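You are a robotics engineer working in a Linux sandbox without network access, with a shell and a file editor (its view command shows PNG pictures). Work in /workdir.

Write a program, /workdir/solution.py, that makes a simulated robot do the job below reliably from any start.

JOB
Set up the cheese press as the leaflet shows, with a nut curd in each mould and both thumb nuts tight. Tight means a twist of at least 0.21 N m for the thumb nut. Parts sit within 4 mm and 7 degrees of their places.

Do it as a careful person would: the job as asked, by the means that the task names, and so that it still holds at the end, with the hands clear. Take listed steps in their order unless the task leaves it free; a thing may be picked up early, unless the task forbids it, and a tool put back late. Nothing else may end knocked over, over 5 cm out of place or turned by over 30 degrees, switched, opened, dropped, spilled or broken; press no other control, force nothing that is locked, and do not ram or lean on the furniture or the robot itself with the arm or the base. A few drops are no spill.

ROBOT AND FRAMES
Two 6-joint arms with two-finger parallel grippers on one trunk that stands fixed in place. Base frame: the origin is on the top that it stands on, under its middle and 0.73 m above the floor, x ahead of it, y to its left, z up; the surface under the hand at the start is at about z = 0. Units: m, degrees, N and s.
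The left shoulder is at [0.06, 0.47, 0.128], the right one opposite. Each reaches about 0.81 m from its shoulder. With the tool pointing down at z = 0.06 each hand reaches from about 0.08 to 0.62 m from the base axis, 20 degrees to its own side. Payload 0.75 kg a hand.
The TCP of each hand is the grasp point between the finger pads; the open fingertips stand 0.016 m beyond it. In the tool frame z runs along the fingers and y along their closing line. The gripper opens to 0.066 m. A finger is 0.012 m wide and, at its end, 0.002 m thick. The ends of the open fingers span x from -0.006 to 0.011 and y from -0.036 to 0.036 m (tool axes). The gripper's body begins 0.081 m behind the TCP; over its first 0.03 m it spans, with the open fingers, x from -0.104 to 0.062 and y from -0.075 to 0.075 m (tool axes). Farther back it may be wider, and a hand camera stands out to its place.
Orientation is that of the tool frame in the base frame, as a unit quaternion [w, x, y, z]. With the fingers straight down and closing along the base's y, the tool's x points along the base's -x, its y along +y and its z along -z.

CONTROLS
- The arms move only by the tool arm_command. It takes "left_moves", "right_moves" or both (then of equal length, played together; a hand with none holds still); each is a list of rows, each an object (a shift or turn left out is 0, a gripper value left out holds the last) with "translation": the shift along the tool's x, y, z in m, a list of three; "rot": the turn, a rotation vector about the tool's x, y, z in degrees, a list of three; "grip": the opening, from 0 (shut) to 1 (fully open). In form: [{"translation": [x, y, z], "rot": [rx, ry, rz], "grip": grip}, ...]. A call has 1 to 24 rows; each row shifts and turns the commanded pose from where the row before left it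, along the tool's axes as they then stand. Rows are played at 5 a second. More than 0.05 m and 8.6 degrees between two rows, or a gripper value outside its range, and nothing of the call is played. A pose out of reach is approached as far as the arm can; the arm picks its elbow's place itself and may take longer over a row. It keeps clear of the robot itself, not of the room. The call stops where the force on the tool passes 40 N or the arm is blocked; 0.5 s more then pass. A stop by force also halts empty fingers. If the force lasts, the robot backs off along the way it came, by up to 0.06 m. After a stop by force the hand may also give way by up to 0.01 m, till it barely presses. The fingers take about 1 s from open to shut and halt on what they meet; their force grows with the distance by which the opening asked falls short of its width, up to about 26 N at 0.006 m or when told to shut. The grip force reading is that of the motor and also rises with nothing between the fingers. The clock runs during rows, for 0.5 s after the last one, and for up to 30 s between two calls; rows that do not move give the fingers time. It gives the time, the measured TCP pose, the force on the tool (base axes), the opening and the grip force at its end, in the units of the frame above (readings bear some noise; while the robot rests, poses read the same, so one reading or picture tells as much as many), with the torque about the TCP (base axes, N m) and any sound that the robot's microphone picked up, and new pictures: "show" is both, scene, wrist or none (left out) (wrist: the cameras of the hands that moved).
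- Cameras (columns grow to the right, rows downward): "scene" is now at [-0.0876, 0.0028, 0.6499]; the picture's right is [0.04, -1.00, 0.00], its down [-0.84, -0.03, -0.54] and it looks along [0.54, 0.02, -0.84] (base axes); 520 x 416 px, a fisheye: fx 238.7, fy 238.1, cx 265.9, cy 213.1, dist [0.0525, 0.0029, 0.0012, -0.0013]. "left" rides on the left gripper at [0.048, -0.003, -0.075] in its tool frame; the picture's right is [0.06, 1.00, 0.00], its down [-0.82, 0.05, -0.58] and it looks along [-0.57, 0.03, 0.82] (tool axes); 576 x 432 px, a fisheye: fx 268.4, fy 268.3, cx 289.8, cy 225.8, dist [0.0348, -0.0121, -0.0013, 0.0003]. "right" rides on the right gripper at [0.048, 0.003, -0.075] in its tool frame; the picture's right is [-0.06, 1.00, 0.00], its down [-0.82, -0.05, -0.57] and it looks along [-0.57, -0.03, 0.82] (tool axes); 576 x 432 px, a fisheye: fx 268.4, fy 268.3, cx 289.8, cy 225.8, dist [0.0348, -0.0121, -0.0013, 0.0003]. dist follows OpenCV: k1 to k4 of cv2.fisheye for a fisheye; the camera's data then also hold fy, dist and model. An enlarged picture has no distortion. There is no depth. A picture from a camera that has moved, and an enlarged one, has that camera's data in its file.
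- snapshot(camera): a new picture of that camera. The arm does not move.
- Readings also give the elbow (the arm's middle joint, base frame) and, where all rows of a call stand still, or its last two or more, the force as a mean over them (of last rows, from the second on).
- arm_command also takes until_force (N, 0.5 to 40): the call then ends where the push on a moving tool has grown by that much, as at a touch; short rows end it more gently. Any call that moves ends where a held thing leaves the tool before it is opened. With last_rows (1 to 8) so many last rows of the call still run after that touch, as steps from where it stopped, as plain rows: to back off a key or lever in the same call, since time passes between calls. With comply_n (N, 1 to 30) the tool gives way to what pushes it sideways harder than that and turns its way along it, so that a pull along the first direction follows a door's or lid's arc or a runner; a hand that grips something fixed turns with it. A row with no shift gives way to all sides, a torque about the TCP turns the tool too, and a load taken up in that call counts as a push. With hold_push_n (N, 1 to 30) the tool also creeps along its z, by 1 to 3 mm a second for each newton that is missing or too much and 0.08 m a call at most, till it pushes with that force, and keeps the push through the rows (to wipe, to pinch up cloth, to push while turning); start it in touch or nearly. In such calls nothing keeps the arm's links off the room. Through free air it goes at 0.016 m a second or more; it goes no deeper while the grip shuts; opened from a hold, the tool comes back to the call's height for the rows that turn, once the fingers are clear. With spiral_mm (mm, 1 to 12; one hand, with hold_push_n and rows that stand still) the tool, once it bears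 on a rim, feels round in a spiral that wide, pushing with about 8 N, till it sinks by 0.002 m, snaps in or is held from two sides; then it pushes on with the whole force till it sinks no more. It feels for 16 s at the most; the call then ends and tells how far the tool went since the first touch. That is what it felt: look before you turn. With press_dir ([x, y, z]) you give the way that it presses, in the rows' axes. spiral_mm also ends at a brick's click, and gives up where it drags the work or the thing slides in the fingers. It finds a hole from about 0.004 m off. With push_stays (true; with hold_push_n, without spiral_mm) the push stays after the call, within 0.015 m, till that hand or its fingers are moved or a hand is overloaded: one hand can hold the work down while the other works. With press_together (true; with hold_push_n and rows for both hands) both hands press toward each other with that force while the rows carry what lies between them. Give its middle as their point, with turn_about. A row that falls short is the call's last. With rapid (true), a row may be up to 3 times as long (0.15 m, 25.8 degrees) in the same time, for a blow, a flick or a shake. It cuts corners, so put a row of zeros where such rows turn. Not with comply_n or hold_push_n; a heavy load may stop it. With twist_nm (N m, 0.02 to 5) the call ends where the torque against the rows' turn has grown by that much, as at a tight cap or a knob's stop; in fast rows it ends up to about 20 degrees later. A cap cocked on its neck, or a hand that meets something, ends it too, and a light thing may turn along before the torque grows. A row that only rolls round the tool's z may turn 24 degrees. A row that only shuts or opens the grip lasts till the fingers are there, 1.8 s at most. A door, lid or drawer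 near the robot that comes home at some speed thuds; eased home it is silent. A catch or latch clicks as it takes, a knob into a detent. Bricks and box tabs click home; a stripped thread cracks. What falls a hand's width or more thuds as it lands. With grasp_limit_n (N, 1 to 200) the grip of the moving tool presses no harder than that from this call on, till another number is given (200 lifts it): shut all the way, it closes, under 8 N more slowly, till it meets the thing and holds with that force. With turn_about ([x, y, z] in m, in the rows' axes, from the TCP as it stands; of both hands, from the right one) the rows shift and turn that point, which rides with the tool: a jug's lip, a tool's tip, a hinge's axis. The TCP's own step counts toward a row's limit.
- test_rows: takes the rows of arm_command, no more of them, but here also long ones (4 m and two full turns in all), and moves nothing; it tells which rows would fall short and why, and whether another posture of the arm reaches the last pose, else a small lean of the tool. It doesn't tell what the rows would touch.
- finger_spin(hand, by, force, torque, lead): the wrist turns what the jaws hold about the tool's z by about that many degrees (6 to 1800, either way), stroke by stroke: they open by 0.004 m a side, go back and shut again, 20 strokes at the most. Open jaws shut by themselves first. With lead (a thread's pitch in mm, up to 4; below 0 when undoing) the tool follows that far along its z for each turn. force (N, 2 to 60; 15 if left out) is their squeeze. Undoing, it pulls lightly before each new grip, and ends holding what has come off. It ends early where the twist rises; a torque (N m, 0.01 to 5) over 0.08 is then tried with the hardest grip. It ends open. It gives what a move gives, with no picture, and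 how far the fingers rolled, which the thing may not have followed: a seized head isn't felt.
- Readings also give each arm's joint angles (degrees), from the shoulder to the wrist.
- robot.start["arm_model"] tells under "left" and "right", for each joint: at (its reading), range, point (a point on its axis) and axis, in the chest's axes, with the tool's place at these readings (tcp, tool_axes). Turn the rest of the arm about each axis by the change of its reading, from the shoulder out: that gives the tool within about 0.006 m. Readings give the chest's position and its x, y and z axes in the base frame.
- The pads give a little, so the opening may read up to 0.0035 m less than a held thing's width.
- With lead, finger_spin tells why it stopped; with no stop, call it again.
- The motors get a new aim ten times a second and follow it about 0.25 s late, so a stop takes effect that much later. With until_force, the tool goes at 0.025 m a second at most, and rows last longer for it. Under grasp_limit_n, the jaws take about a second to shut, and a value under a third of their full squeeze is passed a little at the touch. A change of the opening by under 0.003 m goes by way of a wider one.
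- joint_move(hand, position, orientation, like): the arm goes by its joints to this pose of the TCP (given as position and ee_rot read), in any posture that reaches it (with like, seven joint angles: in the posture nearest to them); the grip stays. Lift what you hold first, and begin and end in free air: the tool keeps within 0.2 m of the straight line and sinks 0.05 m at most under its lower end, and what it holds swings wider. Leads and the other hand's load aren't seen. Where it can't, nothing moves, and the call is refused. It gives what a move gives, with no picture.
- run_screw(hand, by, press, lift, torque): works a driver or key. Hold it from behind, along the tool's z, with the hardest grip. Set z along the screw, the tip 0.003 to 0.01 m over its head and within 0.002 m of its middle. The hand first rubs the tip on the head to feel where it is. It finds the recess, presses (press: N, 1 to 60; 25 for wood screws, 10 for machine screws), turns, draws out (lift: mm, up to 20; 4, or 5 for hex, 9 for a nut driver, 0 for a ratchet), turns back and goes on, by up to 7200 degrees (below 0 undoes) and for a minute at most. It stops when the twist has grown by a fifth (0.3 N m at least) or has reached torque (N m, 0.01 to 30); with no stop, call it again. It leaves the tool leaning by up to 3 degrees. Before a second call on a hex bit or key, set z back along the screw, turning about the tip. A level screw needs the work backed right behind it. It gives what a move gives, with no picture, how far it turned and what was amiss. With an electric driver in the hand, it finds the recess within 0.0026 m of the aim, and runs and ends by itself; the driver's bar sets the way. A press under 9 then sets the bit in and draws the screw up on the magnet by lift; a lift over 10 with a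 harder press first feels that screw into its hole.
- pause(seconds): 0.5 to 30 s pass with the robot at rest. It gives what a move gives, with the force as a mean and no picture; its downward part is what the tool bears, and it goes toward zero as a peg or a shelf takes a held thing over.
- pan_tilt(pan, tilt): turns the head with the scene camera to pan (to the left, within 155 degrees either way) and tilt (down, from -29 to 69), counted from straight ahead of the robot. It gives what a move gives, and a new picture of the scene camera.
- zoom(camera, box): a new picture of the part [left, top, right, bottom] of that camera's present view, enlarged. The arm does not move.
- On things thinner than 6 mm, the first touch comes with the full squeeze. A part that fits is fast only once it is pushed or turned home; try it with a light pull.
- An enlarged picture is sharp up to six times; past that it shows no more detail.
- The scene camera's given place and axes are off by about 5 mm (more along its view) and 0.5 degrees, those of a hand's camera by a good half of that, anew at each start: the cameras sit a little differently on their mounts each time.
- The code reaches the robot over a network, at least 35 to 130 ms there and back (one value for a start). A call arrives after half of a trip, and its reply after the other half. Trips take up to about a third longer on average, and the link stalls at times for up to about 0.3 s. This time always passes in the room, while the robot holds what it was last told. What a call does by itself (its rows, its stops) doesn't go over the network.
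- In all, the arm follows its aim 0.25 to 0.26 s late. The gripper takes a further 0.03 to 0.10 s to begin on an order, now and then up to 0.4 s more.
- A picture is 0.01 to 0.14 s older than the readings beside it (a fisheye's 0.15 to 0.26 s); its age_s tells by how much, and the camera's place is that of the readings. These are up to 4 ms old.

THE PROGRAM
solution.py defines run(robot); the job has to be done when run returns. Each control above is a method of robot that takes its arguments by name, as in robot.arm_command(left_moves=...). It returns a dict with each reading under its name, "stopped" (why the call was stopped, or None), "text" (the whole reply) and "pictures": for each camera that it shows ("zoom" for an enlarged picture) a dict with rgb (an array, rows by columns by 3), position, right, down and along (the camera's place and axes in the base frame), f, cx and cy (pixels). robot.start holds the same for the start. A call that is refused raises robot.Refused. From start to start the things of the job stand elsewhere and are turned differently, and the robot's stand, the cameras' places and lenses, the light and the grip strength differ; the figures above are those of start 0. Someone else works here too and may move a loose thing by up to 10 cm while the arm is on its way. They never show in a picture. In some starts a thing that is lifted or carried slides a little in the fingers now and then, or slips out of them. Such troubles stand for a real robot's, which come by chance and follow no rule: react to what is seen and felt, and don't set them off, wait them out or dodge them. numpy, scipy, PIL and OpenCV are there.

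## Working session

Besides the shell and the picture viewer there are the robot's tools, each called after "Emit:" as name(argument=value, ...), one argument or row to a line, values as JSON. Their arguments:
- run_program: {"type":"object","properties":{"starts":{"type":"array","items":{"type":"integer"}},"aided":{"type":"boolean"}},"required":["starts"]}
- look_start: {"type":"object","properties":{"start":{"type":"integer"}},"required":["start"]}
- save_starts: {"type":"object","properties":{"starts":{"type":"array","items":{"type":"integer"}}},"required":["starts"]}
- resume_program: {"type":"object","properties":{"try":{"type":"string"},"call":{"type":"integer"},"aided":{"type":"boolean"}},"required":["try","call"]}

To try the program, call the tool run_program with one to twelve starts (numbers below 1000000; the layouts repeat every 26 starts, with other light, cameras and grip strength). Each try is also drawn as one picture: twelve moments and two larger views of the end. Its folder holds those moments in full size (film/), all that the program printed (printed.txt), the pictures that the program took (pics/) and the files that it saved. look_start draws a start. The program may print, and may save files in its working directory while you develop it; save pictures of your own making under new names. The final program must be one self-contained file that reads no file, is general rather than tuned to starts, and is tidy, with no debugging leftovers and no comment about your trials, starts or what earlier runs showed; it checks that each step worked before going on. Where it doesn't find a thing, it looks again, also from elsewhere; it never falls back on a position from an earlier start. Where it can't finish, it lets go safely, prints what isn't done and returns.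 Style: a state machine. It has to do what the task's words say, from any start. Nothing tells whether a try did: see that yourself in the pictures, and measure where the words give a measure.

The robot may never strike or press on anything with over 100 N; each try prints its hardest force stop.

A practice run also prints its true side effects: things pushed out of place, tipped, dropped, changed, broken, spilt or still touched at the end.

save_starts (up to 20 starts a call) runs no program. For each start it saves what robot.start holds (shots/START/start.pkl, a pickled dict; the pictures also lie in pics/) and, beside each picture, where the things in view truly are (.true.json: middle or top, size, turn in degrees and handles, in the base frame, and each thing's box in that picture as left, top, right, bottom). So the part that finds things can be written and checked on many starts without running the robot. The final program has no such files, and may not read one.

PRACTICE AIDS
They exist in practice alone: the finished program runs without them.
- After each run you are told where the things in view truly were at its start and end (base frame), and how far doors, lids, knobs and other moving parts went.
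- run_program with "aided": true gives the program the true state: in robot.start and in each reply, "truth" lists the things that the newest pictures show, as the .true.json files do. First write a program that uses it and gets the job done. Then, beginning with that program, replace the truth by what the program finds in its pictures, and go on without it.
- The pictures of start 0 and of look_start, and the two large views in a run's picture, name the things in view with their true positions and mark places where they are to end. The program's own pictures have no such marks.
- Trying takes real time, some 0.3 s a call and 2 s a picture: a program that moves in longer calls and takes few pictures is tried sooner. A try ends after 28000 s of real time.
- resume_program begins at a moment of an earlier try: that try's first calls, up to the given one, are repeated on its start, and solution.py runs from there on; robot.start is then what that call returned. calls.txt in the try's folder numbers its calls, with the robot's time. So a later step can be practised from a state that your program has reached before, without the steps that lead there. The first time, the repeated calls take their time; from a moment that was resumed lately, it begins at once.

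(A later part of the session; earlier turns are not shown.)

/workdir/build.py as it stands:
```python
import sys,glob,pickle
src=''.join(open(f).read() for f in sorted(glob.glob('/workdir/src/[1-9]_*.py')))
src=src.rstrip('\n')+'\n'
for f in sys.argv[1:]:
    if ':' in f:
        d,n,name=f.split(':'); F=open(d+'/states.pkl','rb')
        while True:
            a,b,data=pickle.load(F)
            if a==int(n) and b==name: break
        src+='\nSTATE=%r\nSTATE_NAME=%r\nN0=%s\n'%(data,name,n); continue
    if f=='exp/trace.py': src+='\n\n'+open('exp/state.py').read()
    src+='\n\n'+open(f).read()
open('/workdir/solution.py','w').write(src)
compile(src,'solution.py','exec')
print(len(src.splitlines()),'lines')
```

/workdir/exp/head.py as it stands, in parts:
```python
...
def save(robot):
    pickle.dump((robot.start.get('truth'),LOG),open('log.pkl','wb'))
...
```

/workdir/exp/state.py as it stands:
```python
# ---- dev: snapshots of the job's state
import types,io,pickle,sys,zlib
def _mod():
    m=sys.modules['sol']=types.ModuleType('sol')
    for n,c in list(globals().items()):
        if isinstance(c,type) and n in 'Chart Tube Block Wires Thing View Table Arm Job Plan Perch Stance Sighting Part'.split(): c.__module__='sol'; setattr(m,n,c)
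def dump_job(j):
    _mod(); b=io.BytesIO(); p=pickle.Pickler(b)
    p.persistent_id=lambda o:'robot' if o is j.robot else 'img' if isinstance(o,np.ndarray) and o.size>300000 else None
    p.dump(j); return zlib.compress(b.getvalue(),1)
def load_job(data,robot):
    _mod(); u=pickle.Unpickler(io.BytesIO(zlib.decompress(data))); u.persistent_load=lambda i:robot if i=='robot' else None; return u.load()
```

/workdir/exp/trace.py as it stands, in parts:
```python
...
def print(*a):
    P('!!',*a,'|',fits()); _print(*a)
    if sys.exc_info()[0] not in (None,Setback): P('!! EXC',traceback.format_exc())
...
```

Emit:
run_program(
  starts=[13,14,15,16,17,18,19,20,21,22,23,24],
)

```text
start 13: the program ran to its end; ended at 1069 s after 830 calls; force stops 0; side effects: none; picture: runs/036_start13/film.png
truly, at the start (base frame, m): press base middle [0.242, -0.104, 0.083], turned -96.0 degrees; drain disc middle [0.244, 0.26, 0.015], turned 81.0 degrees; drain disc middle [0.357, -0.411, 0.015], turned 10.0 degrees; cheese mould middle [0.524, 0.215, 0.031], turned -150.0 degrees; cheese mould middle [0.221, -0.41, 0.035], turned -40.0 degrees; nut curd middle [0.252, 0.181, 0.024], turned 73.0 degrees; nut curd middle [0.343, -0.232, 0.024], turned 132.0 degrees; wooden follower middle [0.328, 0.168, 0.028], turned -173.0 degrees; wooden follower middle [0.17, -0.304, 0.026], turned 123.0 degrees; press spring middle [0.434, 0.281, 0.008], turned 6.0 degrees; press spring middle [0.455, -0.208, 0.022], turned 81.0 degrees; cross bar middle [0.417, -0.101, 0.016], turned -91.0 degrees; thumb nut middle [0.303, 0.279, 0.008], turned 96.0 degrees; thumb nut middle [0.28, -0.3, 0.018], turned -126.0 degrees; green prep board middle [0.342, -0.1, 0.005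], turned -91.0 degrees; cream cloth middle [0.357, 0.4, 0.009], its own corners [[0.234, 0.305, 0.001], [0.241, 0.456, 0.001], [0.479, 0.5, 0.001], [0.478, 0.34, 0.001]], 43% lying open
truly, at the end (base frame, m): press base middle [0.241, -0.104, 0.083], turned -96.0 degrees; cheese mould middle [0.238, -0.146, 0.051], turned -36.0 degrees; cheese mould middle [0.245, -0.063, 0.051], turned -28.0 degrees; wooden follower middle [0.245, -0.064, 0.082], turned -22.0 degrees; wooden follower middle [0.239, -0.145, 0.082], turned 180.0 degrees; press spring middle [0.251, -0.005, 0.124], turned 47.0 degrees; press spring middle [0.231, -0.203, 0.124], turned 44.0 degrees; cross bar middle [0.24, -0.104, 0.106], turned -96.0 degrees; thumb nut middle [0.252, -0.004, 0.144], turned -5.0 degrees; thumb nut middle [0.231, -0.203, 0.144], turned -12.0 degrees; cream cloth middle [0.357, 0.4, 0.009], its own corners [[0.234, 0.305, 0.001], [0.241, 0.456, 0.001], [0.479, 0.5, 0.001], [0.478, 0.34, 0.001]], 43% lying open; red cloth middle [0.339, -0.614, 0.005], its own corners [[0.474, -0.544, 0.001], [0.467, -0.689, 0.001], [0.217, -0.715, 0.001], [0.209, -0.578, 0.001]], 56% lying open; green prep board middle [0.342, -0.1, 0.005], turned -91.0 degrees; leaflet middle [0.622, -0.183, 0.133], turned -90.0 degrees
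The press is set up and both thumb nuts are tight.

start 14: the program ran to its end; ended at 1524 s after 1300 calls; force stops 0; side effects: none; picture: runs/036_start14/film.png
truly, at the start (base frame, m): press base middle [0.164, 0.152, 0.079], turned -89.0 degrees; drain disc middle [0.206, -0.116, 0.015], turned -17.0 degrees; drain disc middle [0.301, -0.317, 0.015], turned -91.0 degrees; cheese mould middle [0.507, 0.312, 0.035], turned -137.0 degrees; cheese mould middle [0.484, -0.238, 0.035], turned 2.0 degrees; nut curd middle [0.397, 0.279, 0.024], turned -33.0 degrees; nut curd middle [0.176, -0.341, 0.02], turned 147.0 degrees; wooden follower middle [0.322, 0.262, 0.028], turned 109.0 degrees; wooden follower middle [0.267, -0.207, 0.028], turned -50.0 degrees; press spring middle [0.225, 0.318, 0.022], turned -59.0 degrees; press spring middle [0.283, -0.016, 0.022], turned 7.0 degrees; cross bar middle [0.405, 0.015, 0.016], turned -100.0 degrees; thumb nut middle [0.291, 0.36, 0.012], turned 147.0 degrees; thumb nut middle [0.507, -0.316, 0.018], turned 134.0 degrees; red cloth middle [0.339, -0.514, 0.005], its own corners [[0.474, -0.444, 0.001], [0.467, -0.589, 0.001], [0.217, -0.615, 0.001], [0.209, -0.478, 0.001]], 56% lying open; cream cloth middle [0.357, 0.5, 0.009], its own corners [[0.234, 0.405, 0.001], [0.241, 0.556, 0.001], [0.479, 0.6, 0.001], [0.478, 0.44, 0.001]], 43% lying open
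truly, at the end (base frame, m): press base middle [0.165, 0.151, 0.079], turned -89.0 degrees; cheese mould middle [0.169, 0.109, 0.047], turned -107.0 degrees; cheese mould middle [0.169, 0.192, 0.047], turned -62.0 degrees; wooden follower middle [0.164, 0.193, 0.077], turned 119.0 degrees; wooden follower middle [0.164, 0.11, 0.077], turned 170.0 degrees; press spring middle [0.225, 0.318, 0.022], turned -59.0 degrees; press spring middle [0.283, -0.016, 0.022], turned 7.0 degrees; cross bar middle [0.402, 0.2, 0.016], turned -120.0 degrees; thumb nut middle [0.291, 0.361, 0.012], turned 146.0 degrees; thumb nut middle [0.507, -0.316, 0.018], turned 134.0 degrees; cream cloth middle [0.357, 0.5, 0.009], its own corners [[0.234, 0.405, 0.001], [0.241, 0.556, 0.001], [0.479, 0.6, 0.001], [0.478, 0.44, 0.001]], 43% lying open; red cloth middle [0.339, -0.514, 0.005], its own corners [[0.474, -0.444, 0.001], [0.467, -0.589, 0.001], [0.217, -0.615, 0.001], [0.209, -0.478, 0.001]], 56% lying open; green prep board middle [0.35, -0.01, 0.005], turned -90.0 degrees
Setback in lower: the bar does not go down into its place
Setback in lower: the bar does not go down into its place
Setback in lower: the bar does not go down into its place
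Setback in lower: the bar does not go down into its place
Setback in lower: the bar does not go down into its place
Not done: 1 x bar to be put on the press; 2 x spring to be put on the press; 2 x nut to be put on the press; 2 x nut to be tightened

start 15: the program ran to its end; ended at 1182 s after 861 calls; force stops 0; side effects: none; picture: runs/036_start15/film.png
truly, at the start (base frame, m): press base middle [0.305, -0.11, 0.083], turned -90.0 degrees; drain disc middle [0.514, 0.229, 0.014], turned -15.0 degrees; drain disc middle [0.451, -0.404, 0.015], turned -20.0 degrees; cheese mould middle [0.246, 0.226, 0.035], turned 53.0 degrees; cheese mould middle [0.428, -0.265, 0.035], turned 12.0 degrees; nut curd middle [0.17, -0.083, 0.019], turned 103.0 degrees; nut curd middle [0.208, -0.249, 0.024], turned -137.0 degrees; wooden follower middle [0.388, 0.205, 0.028], turned 65.0 degrees; wooden follower middle [0.306, -0.481, 0.025], turned 97.0 degrees; press spring middle [0.178, 0.056, 0.012], turned -90.0 degrees; press spring middle [0.2, -0.011, 0.022], turned -13.0 degrees; cross bar middle [0.471, -0.075, 0.016], turned 90.0 degrees; thumb nut middle [0.321, 0.246, 0.018], turned -23.0 degrees; thumb nut middle [0.31, -0.322, 0.018], turned 89.0 degrees; green prep board middle [0.35, -0.11, 0.005], turned -90.0 degrees; cream cloth middle [0.357, 0.4, 0.009], its own corners [[0.234, 0.305, 0.001], [0.241, 0.456, 0.001], [0.479, 0.5, 0.001], [0.478, 0.34, 0.001]], 43% lying open
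truly, at the end (base frame, m): press base middle [0.302, -0.11, 0.083], turned -89.0 degrees; cheese mould middle [0.302, -0.153, 0.051], turned -26.0 degrees; cheese mould middle [0.302, -0.069, 0.051], turned -6.0 degrees; wooden follower middle [0.302, -0.07, 0.082], turned -124.0 degrees; wooden follower middle [0.302, -0.153, 0.082], turned 68.0 degrees; press spring middle [0.304, -0.209, 0.124], turned -72.0 degrees; press spring middle [0.3, -0.01, 0.124], turned -22.0 degrees; cross bar middle [0.301, -0.111, 0.106], turned 91.0 degrees; thumb nut middle [0.3, -0.01, 0.144], turned -158.0 degrees; thumb nut middle [0.304, -0.21, 0.144], turned -157.0 degrees; cream cloth middle [0.357, 0.4, 0.009], its own corners [[0.234, 0.305, 0.001], [0.241, 0.456, 0.001], [0.479, 0.5, 0.001], [0.478, 0.34, 0.001]], 43% lying open; red cloth middle [0.339, -0.614, 0.005], its own corners [[0.474, -0.544, 0.001], [0.467, -0.689, 0.001], [0.217, -0.715, 0.001], [0.209, -0.578, 0.001]], 56% lying open; green prep board middle [0.35, -0.11, 0.005], turned -90.0 degrees; leaflet middle [0.623, -0.11, 0.133], turned -90.0 degrees
The press is set up and both thumb nuts are tight.

start 16: the program ran to its end; ended at 1220 s after 942 calls; force stops 0; side effects: none; picture: runs/036_start16/film.png
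truly, at the start (base frame, m): press base middle [0.299, -0.111, 0.083], turned -90.0 degrees; drain disc middle [0.48, 0.239, 0.015], turned 127.0 degrees; drain disc middle [0.247, -0.465, 0.015], turned -175.0 degrees; cheese mould middle [0.376, 0.2, 0.035], turned 8.0 degrees; cheese mould middle [0.505, -0.463, 0.031], turned -156.0 degrees; nut curd middle [0.164, 0.03, 0.019], turned -67.0 degrees; nut curd middle [0.325, -0.293, 0.024], turned 79.0 degrees; wooden follower middle [0.242, 0.245, 0.028], turned -104.0 degrees; wooden follower middle [0.33, -0.482, 0.025], turned -86.0 degrees; press spring middle [0.195, -0.062, 0.022], turned -151.0 degrees; press spring middle [0.455, -0.335, 0.022], turned 179.0 degrees; cross bar middle [0.448, -0.106, 0.016], turned -68.0 degrees; thumb nut middle [0.387, 0.133, 0.018], turned 171.0 degrees; thumb nut middle [0.189, -0.162, 0.018], turned 15.0 degrees; green prep board middle [0.344, -0.111, 0.005], turned -90.0 degrees; leaflet middle [0.623, -0.11, 0.133], turned -90.0 degrees
truly, at the end (base frame, m): press base middle [0.294, -0.109, 0.083], turned -89.0 degrees; cheese mould middle [0.295, -0.152, 0.051], turned -30.0 degrees; cheese mould middle [0.294, -0.068, 0.051], turned 127.0 degrees; wooden follower middle [0.293, -0.069, 0.082], turned 59.0 degrees; wooden follower middle [0.294, -0.152, 0.082], turned -114.0 degrees; press spring middle [0.291, -0.009, 0.124], turned 180.0 degrees; press spring middle [0.297, -0.209, 0.124], turned 160.0 degrees; cross bar middle [0.294, -0.11, 0.106], turned -89.0 degrees; thumb nut middle [0.292, -0.009, 0.144], turned 169.0 degrees; thumb nut middle [0.297, -0.209, 0.144], turned 160.0 degrees; cream cloth middle [0.357, 0.4, 0.009], its own corners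 [[0.234, 0.305, 0.001], [0.241, 0.456, 0.001], [0.479, 0.5, 0.001], [0.478, 0.34, 0.001]], 43% lying open; red cloth middle [0.339, -0.614, 0.005], its own corners [[0.474, -0.544, 0.001], [0.467, -0.689, 0.001], [0.217, -0.715, 0.001], [0.209, -0.578, 0.001]], 56% lying open; green prep board middle [0.345, -0.111, 0.005], turned -90.0 degrees; leaflet middle [0.623, -0.11, 0.133], turned -90.0 degrees
Setback in reach: the mould is no longer where it was
The press is set up and both thumb nuts are tight.

start 17: the program ran to its end; ended at 1258 s after 895 calls; force stops 0; side effects: none; picture: runs/036_start17/film.png
truly, at the start (base frame, m): press base middle [0.305, -0.11, 0.083], turned -90.0 degrees; drain disc middle [0.198, 0.235, 0.015], turned 163.0 degrees; drain disc middle [0.351, -0.35, 0.015], turned -177.0 degrees; cheese mould middle [0.337, 0.082, 0.035], turned 133.0 degrees; cheese mould middle [0.54, -0.377, 0.025], turned -88.0 degrees; nut curd middle [0.165, -0.145, 0.014], turned 91.0 degrees; nut curd middle [0.176, -0.29, 0.02], turned -14.0 degrees; wooden follower middle [0.21, 0.041, 0.028], turned -11.0 degrees; wooden follower middle [0.42, -0.452, 0.028], turned -127.0 degrees; press spring middle [0.292, 0.165, 0.022], turned -36.0 degrees; press spring middle [0.379, -0.138, 0.022], turned 123.0 degrees; cross bar middle [0.455, 0.064, 0.016], turned 86.0 degrees; thumb nut middle [0.324, 0.247, 0.018], turned 0.0 degrees; thumb nut middle [0.47, -0.338, 0.018], turned 171.0 degrees; green prep board middle [0.35, -0.11, 0.005], turned -90.0 degrees; leaflet middle [0.625, -0.11, 0.133], turned -90.0 degrees
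truly, at the end (base frame, m): press base middle [0.304, -0.11, 0.083], turned -90.0 degrees; cheese mould middle [0.304, -0.153, 0.051], turned -37.0 degrees; cheese mould middle [0.305, -0.069, 0.051], turned -114.0 degrees; wooden follower middle [0.304, -0.069, 0.082], turned 49.0 degrees; wooden follower middle [0.304, -0.153, 0.082], turned -137.0 degrees; press spring middle [0.303, -0.011, 0.124], turned 63.0 degrees; press spring middle [0.305, -0.209, 0.124], turned -8.0 degrees; cross bar middle [0.304, -0.11, 0.106], turned 90.0 degrees; thumb nut middle [0.303, -0.01, 0.144], turned -125.0 degrees; thumb nut middle [0.305, -0.21, 0.144], turned -87.0 degrees; cream cloth middle [0.357, 0.4, 0.009], its own corners [[0.234, 0.305, 0.001], [0.241, 0.456, 0.001], [0.479, 0.5, 0.001], [0.478, 0.34, 0.001]], 43% lying open; red cloth middle [0.339, -0.614, 0.005], its own corners [[0.474, -0.544, 0.001], [0.467, -0.689, 0.001], [0.217, -0.715, 0.001], [0.209, -0.578, 0.001]], 56% lying open; green prep board middle [0.35, -0.11, 0.005], turned -90.0 degrees; leaflet middle [0.625, -0.11, 0.133], turned -90.0 degrees
The press is set up and both thumb nuts are tight.

start 18: the program ran to its end; ended at 1081 s after 828 calls; force stops 0; side effects: none; picture: runs/036_start18/film.png
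truly, at the start (base frame, m): press base middle [0.296, -0.056, 0.083], turned -90.0 degrees; drain disc middle [0.331, 0.342, 0.005], turned -89.0 degrees; drain disc middle [0.216, -0.415, 0.015], turned -32.0 degrees; cheese mould middle [0.531, 0.255, 0.025], turned 114.0 degrees; cheese mould middle [0.336, -0.321, 0.035], turned 109.0 degrees; nut curd middle [0.308, 0.231, 0.024], turned -155.0 degrees; nut curd middle [0.203, -0.029, 0.024], turned -80.0 degrees; wooden follower middle [0.393, 0.248, 0.028], turned -62.0 degrees; wooden follower middle [0.453, -0.267, 0.028], turned -178.0 degrees; press spring middle [0.416, 0.081, 0.022], turned 132.0 degrees; press spring middle [0.256, -0.27, 0.022], turned 40.0 degrees; cross bar middle [0.442, -0.093, 0.016], turned -66.0 degrees; thumb nut middle [0.268, 0.323, 0.008], turned 54.0 degrees; thumb nut middle [0.351, -0.395, 0.018], turned 71.0 degrees; green prep board middle [0.341, -0.056, 0.005], turned -90.0 degrees; leaflet middle [0.622, -0.097, 0.133], turned -88.0 degrees
truly, at the end (base frame, m): press base middle [0.297, -0.056, 0.083], turned -90.0 degrees; cheese mould middle [0.296, -0.099, 0.051], turned 140.0 degrees; cheese mould middle [0.297, -0.013, 0.051], turned 96.0 degrees; wooden follower middle [0.296, -0.013, 0.082], turned -72.0 degrees; wooden follower middle [0.297, -0.099, 0.082], turned 161.0 degrees; press spring middle [0.297, 0.043, 0.124], turned 134.0 degrees; press spring middle [0.297, -0.155, 0.124], turned 47.0 degrees; cross bar middle [0.298, -0.056, 0.106], turned -90.0 degrees; thumb nut middle [0.298, 0.044, 0.144], turned -60.0 degrees; thumb nut middle [0.297, -0.156, 0.144], turned -175.0 degrees; cream cloth middle [0.357, 0.45, 0.009], its own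 corners [[0.234, 0.355, 0.001], [0.241, 0.506, 0.001], [0.479, 0.551, 0.001], [0.478, 0.39, 0.001]], 43% lying open; red cloth middle [0.34, -0.564, 0.005], its own corners [[0.475, -0.494, 0.001], [0.468, -0.639, 0.001], [0.217, -0.665, 0.001], [0.21, -0.528, 0.001]], 56% lying open; green prep board middle [0.341, -0.056, 0.005], turned -90.0 degrees; leaflet middle [0.622, -0.097, 0.133], turned -88.0 degrees
Setback in carry: the left arm stopped in row 8 (left hand): the held thing left the tool; the commanded pose is now the measured one
Setback in reach: the curd is no longer where it was
The press is set up and both thumb nuts are tight.

start 19: the program ran to its end; ended at 1101 s after 839 calls; force stops 0; side effects: none; picture: runs/036_start19/film.png
truly, at the start (base frame, m): press base middle [0.248, -0.112, 0.083], turned 92.0 degrees; drain disc middle [0.318, 0.075, 0.015], turned -71.0 degrees; drain disc middle [0.173, -0.339, 0.011], turned 33.0 degrees; cheese mould middle [0.194, 0.085, 0.035], turned -77.0 degrees; cheese mould middle [0.384, -0.376, 0.035], turned 157.0 degrees; nut curd middle [0.355, -0.036, 0.024], turned -24.0 degrees; nut curd middle [0.364, -0.157, 0.024], turned -32.0 degrees; wooden follower middle [0.422, 0.263, 0.024], turned -49.0 degrees; wooden follower middle [0.542, -0.397, 0.018], turned -21.0 degrees; press spring middle [0.355, 0.274, 0.012], turned 89.0 degrees; press spring middle [0.475, -0.057, 0.022], turned 119.0 degrees; cross bar middle [0.425, -0.11, 0.016], turned -90.0 degrees; thumb nut middle [0.179, 0.195, 0.01], turned 180.0 degrees; thumb nut middle [0.202, -0.439, 0.018], turned -27.0 degrees; green prep board middle [0.35, -0.11, 0.005], turned -90.0 degrees; cream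 cloth middle [0.357, 0.4, 0.009], its own corners [[0.234, 0.305, 0.001], [0.241, 0.456, 0.001], [0.479, 0.5, 0.001], [0.478, 0.34, 0.001]], 43% lying open
truly, at the end (base frame, m): press base middle [0.248, -0.112, 0.083], turned 92.0 degrees; cheese mould middle [0.251, -0.154, 0.051], turned 5.0 degrees; cheese mould middle [0.246, -0.071, 0.051], turned 150.0 degrees; wooden follower middle [0.246, -0.071, 0.082], turned 122.0 degrees; wooden follower middle [0.25, -0.154, 0.082], turned -60.0 degrees; press spring middle [0.243, -0.012, 0.124], turned 100.0 degrees; press spring middle [0.251, -0.211, 0.124], turned 12.0 degrees; cross bar middle [0.248, -0.111, 0.106], turned -88.0 degrees; thumb nut middle [0.244, -0.012, 0.144], turned -155.0 degrees; thumb nut middle [0.252, -0.211, 0.144], turned 49.0 degrees; cream cloth middle [0.357, 0.4, 0.009], its own corners [[0.234, 0.305, 0.001], [0.241, 0.456, 0.001], [0.479, 0.5, 0.001], [0.478, 0.34, 0.001]], 43% lying open; red cloth middle [0.339, -0.614, 0.005], its own corners [[0.474, -0.544, 0.001], [0.467, -0.689, 0.001], [0.217, -0.715, 0.001], [0.209, -0.578, 0.001]], 56% lying open; green prep board middle [0.35, -0.11, 0.005], turned -90.0 degrees; leaflet middle [0.632, -0.112, 0.133], turned -90.0 degrees
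Setback in reach: the right arm falls short of its aim
The press is set up and both thumb nuts are tight.

start 20: the program ran to its end; ended at 1258 s after 897 calls; force stops 0; side effects: none; picture: runs/036_start20/film.png
truly, at the start (base frame, m): press base middle [0.263, -0.069, 0.082], turned 24.0 degrees; drain disc middle [0.115, 0.145, 0.005], turned -68.0 degrees; drain disc middle [0.325, -0.225, 0.015], turned 52.0 degrees; cheese mould middle [0.308, 0.251, 0.035], turned -54.0 degrees; cheese mould middle [0.44, -0.15, 0.035], turned -90.0 degrees; nut curd middle [0.201, 0.385, 0.024], turned -36.0 degrees; nut curd middle [0.308, -0.315, 0.024], turned 132.0 degrees; wooden follower middle [0.489, 0.303, 0.028], turned 44.0 degrees; wooden follower middle [0.215, -0.252, 0.028], turned -150.0 degrees; press spring middle [0.427, 0.315, 0.022], turned -19.0 degrees; press spring middle [0.169, -0.196, 0.012], turned 178.0 degrees; cross bar middle [0.425, 0.04, 0.016], turned -90.0 degrees; thumb nut middle [0.309, 0.418, 0.008], turned 58.0 degrees; thumb nut middle [0.427, -0.269, 0.018], turned -64.0 degrees; green prep board middle [0.35, 0.04, 0.005], turned -90.0 degrees; leaflet middle [0.631, 0.023, 0.133], turned -90.0 degrees
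truly, at the end (base frame, m): press base middle [0.272, -0.069, 0.082], turned 20.0 degrees; cheese mould middle [0.234, -0.085, 0.05], turned -113.0 degrees; cheese mould middle [0.312, -0.054, 0.05], turned -119.0 degrees; wooden follower middle [0.312, -0.054, 0.081], turned 97.0 degrees; wooden follower middle [0.234, -0.085, 0.081], turned -159.0 degrees; press spring middle [0.365, -0.033, 0.124], turned 119.0 degrees; press spring middle [0.177, -0.103, 0.122], turned 162.0 degrees; cross bar middle [0.271, -0.068, 0.105], turned 20.0 degrees; thumb nut middle [0.365, -0.034, 0.144], turned -118.0 degrees; thumb nut middle [0.178, -0.103, 0.142], turned -57.0 degrees; red cloth middle [0.34, -0.464, 0.005], its own corners [[0.475, -0.394, 0.001], [0.468, -0.539, 0.001], [0.217, -0.565, 0.001], [0.21, -0.428, 0.001]], 56% lying open; cream cloth middle [0.357, 0.55, 0.009], its own corners [[0.234, 0.455, 0.001], [0.241, 0.606, 0.001], [0.479, 0.651, 0.001], [0.478, 0.49, 0.001]], 43% lying open; green prep board middle [0.35, 0.041, 0.005], turned -90.0 degrees
Setback in align: the press is no longer where it was
Setback in lower: the left arm stopped in row 8 (left hand): the held thing left the tool; the commanded pose is now the measured one
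The press is set up and both thumb nuts are tight.

start 21: the program ran to its end; ended at 1144 s after 867 calls; force stops 0; side effects: none; picture: runs/036_start21/film.png
truly, at the start (base frame, m): press base middle [0.305, -0.11, 0.083], turned -90.0 degrees; drain disc middle [0.201, -0.144, 0.015], turned -81.0 degrees; drain disc middle [0.211, -0.468, 0.015], turned 24.0 degrees; cheese mould middle [0.534, 0.225, 0.03], turned -24.0 degrees; cheese mould middle [0.416, -0.315, 0.035], turned 158.0 degrees; nut curd middle [0.44, 0.099, 0.024], turned -108.0 degrees; nut curd middle [0.487, -0.204, 0.024], turned -83.0 degrees; wooden follower middle [0.266, 0.078, 0.028], turned -69.0 degrees; wooden follower middle [0.175, -0.281, 0.024], turned 76.0 degrees; press spring middle [0.173, -0.011, 0.012], turned -62.0 degrees; press spring middle [0.249, -0.324, 0.022], turned -24.0 degrees; cross bar middle [0.425, -0.11, 0.016], turned -90.0 degrees; thumb nut middle [0.287, 0.216, 0.018], turned 14.0 degrees; thumb nut middle [0.537, -0.39, 0.008], turned 66.0 degrees; green prep board middle [0.35, -0.11, 0.005], turned -90.0 degrees; leaflet middle [0.623, -0.11, 0.133], turned -90.0 degrees
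truly, at the end (base frame, m): press base middle [0.303, -0.109, 0.083], turned -89.0 degrees; cheese mould middle [0.304, -0.151, 0.051], turned -113.0 degrees; cheese mould middle [0.303, -0.067, 0.051], turned 149.0 degrees; wooden follower middle [0.303, -0.067, 0.082], turned -38.0 degrees; wooden follower middle [0.304, -0.15, 0.082], turned 66.0 degrees; press spring middle [0.302, -0.009, 0.124], turned -60.0 degrees; press spring middle [0.305, -0.208, 0.124], turned -23.0 degrees; cross bar middle [0.303, -0.109, 0.106], turned -89.0 degrees; thumb nut middle [0.302, -0.009, 0.144], turned -102.0 degrees; thumb nut middle [0.305, -0.209, 0.144], turned 83.0 degrees; cream cloth middle [0.357, 0.4, 0.009], its own corners [[0.234, 0.305, 0.001], [0.241, 0.456, 0.001], [0.479, 0.501, 0.001], [0.478, 0.34, 0.001]], 43% lying open; red cloth middle [0.34, -0.614, 0.005], its own corners [[0.475, -0.544, 0.001], [0.468, -0.689, 0.001], [0.217, -0.715, 0.001], [0.21, -0.578, 0.001]], 56% lying open; green prep board middle [0.35, -0.11, 0.005], turned -90.0 degrees; leaflet middle [0.623, -0.11, 0.133], turned -90.0 degrees
Setback in reach: the right arm falls short of its aim
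Setback in reach: the follower is no longer where it was
The press is set up and both thumb nuts are tight.

start 22: the program ran to its end; ended at 1185 s after 822 calls; force stops 0; side effects: none; picture: runs/036_start22/film.png
truly, at the start (base frame, m): press base middle [0.305, 0.04, 0.083], turned -90.0 degrees; drain disc middle [0.482, 0.374, 0.015], turned -15.0 degrees; drain disc middle [0.57, -0.278, 0.005], turned 175.0 degrees; cheese mould middle [0.337, 0.383, 0.035], turned -66.0 degrees; cheese mould middle [0.309, -0.313, 0.035], turned -170.0 degrees; nut curd middle [0.338, 0.277, 0.024], turned -156.0 degrees; nut curd middle [0.311, -0.188, 0.024], turned 81.0 degrees; wooden follower middle [0.192, 0.261, 0.028], turned 100.0 degrees; wooden follower middle [0.22, -0.282, 0.028], turned 56.0 degrees; press spring middle [0.4, 0.301, 0.022], turned 22.0 degrees; press spring middle [0.197, 0.102, 0.022], turned -150.0 degrees; cross bar middle [0.441, 0.103, 0.016], turned 75.0 degrees; thumb nut middle [0.364, 0.21, 0.018], turned 7.0 degrees; thumb nut middle [0.222, -0.082, 0.018], turned 76.0 degrees; green prep board middle [0.35, 0.04, 0.005], turned -90.0 degrees; cream cloth middle [0.357, 0.55, 0.009], its own corners [[0.234, 0.455, 0.001], [0.241, 0.606, 0.001], [0.479, 0.65, 0.001], [0.478, 0.49, 0.001]], 43% lying open
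truly, at the end (base frame, m): press base middle [0.305, 0.04, 0.083], turned -90.0 degrees; cheese mould middle [0.304, -0.002, 0.051], turned -55.0 degrees; cheese mould middle [0.305, 0.083, 0.051], turned -172.0 degrees; wooden follower middle [0.304, 0.082, 0.082], turned 91.0 degrees; wooden follower middle [0.304, -0.003, 0.082], turned 56.0 degrees; press spring middle [0.304, 0.139, 0.124], turned 43.0 degrees; press spring middle [0.305, -0.059, 0.124], turned -120.0 degrees; cross bar middle [0.305, 0.04, 0.106], turned 90.0 degrees; thumb nut middle [0.305, 0.14, 0.144], turned -84.0 degrees; thumb nut middle [0.305, -0.06, 0.144], turned -90.0 degrees; red cloth middle [0.339, -0.464, 0.005], its own corners [[0.474, -0.394, 0.001], [0.467, -0.539, 0.001], [0.217, -0.565, 0.001], [0.209, -0.428, 0.001]], 56% lying open; cream cloth middle [0.357, 0.55, 0.009], its own corners [[0.234, 0.455, 0.001], [0.241, 0.606, 0.001], [0.479, 0.65, 0.001], [0.478, 0.49, 0.001]], 43% lying open; green prep board middle [0.35, 0.04, 0.005], turned -90.0 degrees
The press is set up and both thumb nuts are tight.

start 23: the program ran to its end; ended at 1139 s after 870 calls; force stops 0; side effects: none; picture: runs/036_start23/film.png
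truly, at the start (base frame, m): press base middle [0.305, -0.11, 0.083], turned -90.0 degrees; drain disc middle [0.177, 0.019, 0.011], turned -75.0 degrees; drain disc middle [0.226, -0.467, 0.015], turned -119.0 degrees; cheese mould middle [0.315, 0.226, 0.035], turned -168.0 degrees; cheese mould middle [0.197, -0.147, 0.035], turned 88.0 degrees; nut curd middle [0.179, 0.163, 0.021], turned -117.0 degrees; nut curd middle [0.241, -0.341, 0.024], turned 19.0 degrees; wooden follower middle [0.538, 0.201, 0.018], turned 86.0 degrees; wooden follower middle [0.386, -0.43, 0.028], turned -64.0 degrees; press spring middle [0.481, 0.114, 0.022], turned -37.0 degrees; press spring middle [0.481, -0.187, 0.022], turned -154.0 degrees; cross bar middle [0.424, -0.062, 0.016], turned 91.0 degrees; thumb nut middle [0.272, 0.12, 0.018], turned -81.0 degrees; thumb nut middle [0.484, -0.434, 0.018], turned -46.0 degrees; green prep board middle [0.35, -0.11, 0.005], turned -90.0 degrees; leaflet middle [0.631, -0.098, 0.133], turned -90.0 degrees
truly, at the end (base frame, m): press base middle [0.305, -0.109, 0.083], turned -90.0 degrees; cheese mould middle [0.305, -0.15, 0.051], turned 132.0 degrees; cheese mould middle [0.304, -0.069, 0.051], turned 108.0 degrees; wooden follower middle [0.304, -0.07, 0.082], turned -84.0 degrees; wooden follower middle [0.305, -0.15, 0.082], turned -85.0 degrees; press spring middle [0.304, -0.01, 0.124], turned 104.0 degrees; press spring middle [0.306, -0.209, 0.124], turned 165.0 degrees; cross bar middle [0.305, -0.109, 0.106], turned 91.0 degrees; thumb nut middle [0.304, -0.009, 0.144], turned 123.0 degrees; thumb nut middle [0.305, -0.209, 0.144], turned 58.0 degrees; cream cloth middle [0.357, 0.4, 0.009], its own corners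 [[0.234, 0.305, 0.001], [0.241, 0.456, 0.001], [0.479, 0.5, 0.001], [0.478, 0.34, 0.001]], 43% lying open; red cloth middle [0.339, -0.614, 0.005], its own corners [[0.474, -0.544, 0.001], [0.467, -0.689, 0.001], [0.217, -0.715, 0.001], [0.209, -0.578, 0.001]], 56% lying open; green prep board middle [0.35, -0.11, 0.005], turned -90.0 degrees
Setback in reach: the right arm falls short of its aim
Setback in reach: the right arm falls short of its aim
Setback in reach: the nut is no longer where it was
The press is set up and both thumb nuts are tight.

start 24: the program ran to its end; ended at 400 s after 262 calls; force stops 0; side effects: none; picture: runs/036_start24/film.png
truly, at the start (base frame, m): press base middle [0.305, 0.04, 0.083], turned -90.0 degrees; drain disc middle [0.484, 0.071, 0.015], turned -167.0 degrees; drain disc middle [0.331, -0.258, 0.015], turned -40.0 degrees; cheese mould middle [0.481, 0.308, 0.035], turned 156.0 degrees; cheese mould middle [0.229, -0.194, 0.035], turned -73.0 degrees; nut curd middle [0.221, 0.057, 0.024], turned 171.0 degrees; nut curd middle [0.173, -0.297, 0.02], turned 62.0 degrees; wooden follower middle [0.214, 0.409, 0.026], turned 107.0 degrees; wooden follower middle [0.547, -0.256, 0.018], turned 136.0 degrees; press spring middle [0.469, 0.381, 0.022], turned -107.0 degrees; press spring middle [0.375, 0.081, 0.022], turned 125.0 degrees; cross bar middle [0.425, 0.04, 0.016], turned -90.0 degrees; thumb nut middle [0.183, 0.271, 0.014], turned 20.0 degrees; thumb nut middle [0.198, -0.115, 0.018], turned -132.0 degrees; red cloth middle [0.339, -0.464, 0.005], its own corners [[0.474, -0.394, 0.001], [0.467, -0.539, 0.001], [0.217, -0.565, 0.001], [0.209, -0.428, 0.001]], 56% lying open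; cream cloth middle [0.357, 0.55, 0.009], its own corners [[0.234, 0.455, 0.001], [0.241, 0.606, 0.001], [0.479, 0.65, 0.001], [0.478, 0.49, 0.001]], 43% lying open
truly, at the end (base frame, m): press base middle [0.305, 0.04, 0.083], turned -90.0 degrees; drain disc middle [0.305, 0.081, 0.031], turned -48.0 degrees; drain disc middle [0.305, -0.001, 0.031], turned -59.0 degrees; cheese mould middle [0.305, -0.001, 0.051], turned -175.0 degrees; cheese mould middle [0.304, 0.08, 0.051], turned -83.0 degrees; nut curd middle [0.305, 0.081, 0.05], turned 131.0 degrees; nut curd middle [0.173, -0.297, 0.019], turned 62.0 degrees; wooden follower middle [0.214, 0.41, 0.026], turned 107.0 degrees; wooden follower middle [0.547, -0.256, 0.018], turned 136.0 degrees; press spring middle [0.375, 0.081, 0.022], turned 125.0 degrees; cross bar middle [0.425, 0.04, 0.016], turned -90.0 degrees; thumb nut middle [0.183, 0.271, 0.014], turned 21.0 degrees; thumb nut middle [0.198, -0.115, 0.018], turned -132.0 degrees; red cloth middle [0.339, -0.464, 0.005], its own corners [[0.474, -0.394, 0.001], [0.467, -0.539, 0.001], [0.217, -0.565, 0.001], [0.209, -0.428, 0.001]], 56% lying open; cream cloth middle [0.357, 0.55, 0.009], its own corners [[0.234, 0.455, 0.001], [0.241, 0.606, 0.001], [0.479, 0.65, 0.001], [0.478, 0.49, 0.001]], 43% lying open; green prep board middle [0.35, 0.04, 0.005], turned -90.0 degrees
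Setback in reach: the right arm stopped in row 18 (right hand): the arm was blocked (upper arm on something outside); the commanded pose is now the measured one
Setback in recover: the right arm stopped in row 1 (right hand): the arm was blocked (upper arm on something outside); the commanded pose is now the measured one
Setback in reach: the right arm stopped in row 19 (right hand): the arm was blocked (upper arm on something outside); the commanded pose is now the measured one
Setback in recover: the right arm stopped in row 5 (right hand): the arm was blocked (upper arm on something outside); the commanded pose is now the measured one
Setback in recover: the right arm stopped in row 6 (right hand): the arm was blocked (upper arm on something outside); the commanded pose is now the measured one
Setback in recover: the right arm stopped in row 7 (right hand): the arm was blocked (upper arm on something outside); the commanded pose is now the measured one
Not done: 1 x curd to be put on the press; 2 x follower to be put on the press; 1 x bar to be put on the press; 2 x spring to be put on the press; 2 x nut to be put on the press; 2 x nut to be tightened
```

```bash
cd /workdir; head -5 runs/036_start24/calls.txt | cut -c1-300; python3 build.py exp/trace.py
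```

```text
1 3.4 s arm_command
2 7.3 s arm_command
3 8.4 s pan_tilt
4 8.5 s zoom
5 8.7 s zoom
2016 lines
```

View /workdir/runs/036_start24/film.png

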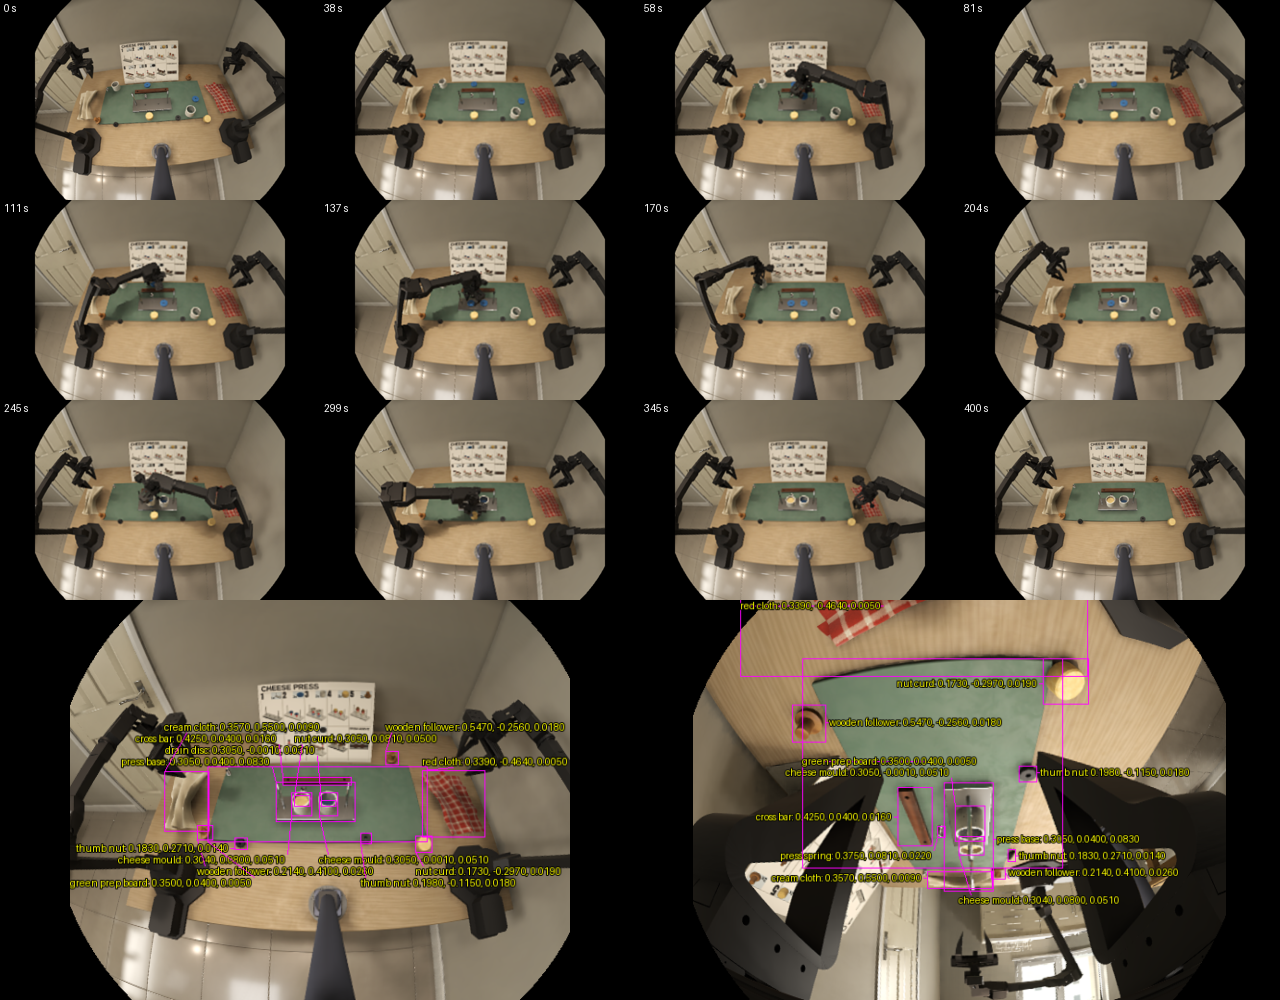

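Emit:
look_start(
  start=14,
)

```text
clock: 0.0
left_position: [0.2644, 0.3963, 0.3083]
left_ee_rot: [-0.003, 0.0, 1.0, 0.002]
left_wrist_force: [-0.2, 0.5, 0.0]
left_torque: [0.02, 0.0, -0.01]
left_width: 0.066
left_finger_force: 0.1
left_joint angles: [19.9, -24.4, 0.0, 98.5, 0.0, 106.3, 19.8]
left_elbow: [-0.0062, 0.4941, 0.4259]
right_position: [0.3959, -0.4703, 0.2048]
right_ee_rot: [-0.004, -0.002, 1.0, -0.001]
right_wrist_force: [-0.2, 0.4, 1.2]
right_torque: [0.0, 0.01, 0.03]
right_width: 0.066
right_finger_force: 0.0
right_joint angles: [0.0, -3.9, 0.0, 99.0, -0.1, 85.5, -0.2]
right_elbow: [0.099, -0.4698, 0.431]
chest position: [-0.0001, 0.0, 0.1282]
chest axes: [[1.0, 0.0, 0.0], [0.0, 1.0, 0.0], [0.0, 0.0, 1.0]]
head pan, tilt: [-5.5, 39.4]
pictures: runs/037_start14/pics/000_scene.png, runs/037_start14/pics/000_right.png, runs/037_start14/pics/000_left.png
```

```bash
cd /workdir && python3 - <<'EOF'
from PIL import Image
a=Image.open('runs/037_start14/pics/000_scene.png'); print(a.size)
a=a.resize((a.width*2,a.height*2),Image.LANCZOS)
b=Image.open('runs/036_start14/film.png').crop((0,600,1280,1000))
im=Image.new('RGB',(1280,a.height+400)); im.paste(a,(0,0)); im.paste(b,(0,a.height)); im.save('v/a.png')
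EOF
ls v pics | head -40
```

```text
(520, 416)
pics:

v:
a.png
b.png
```

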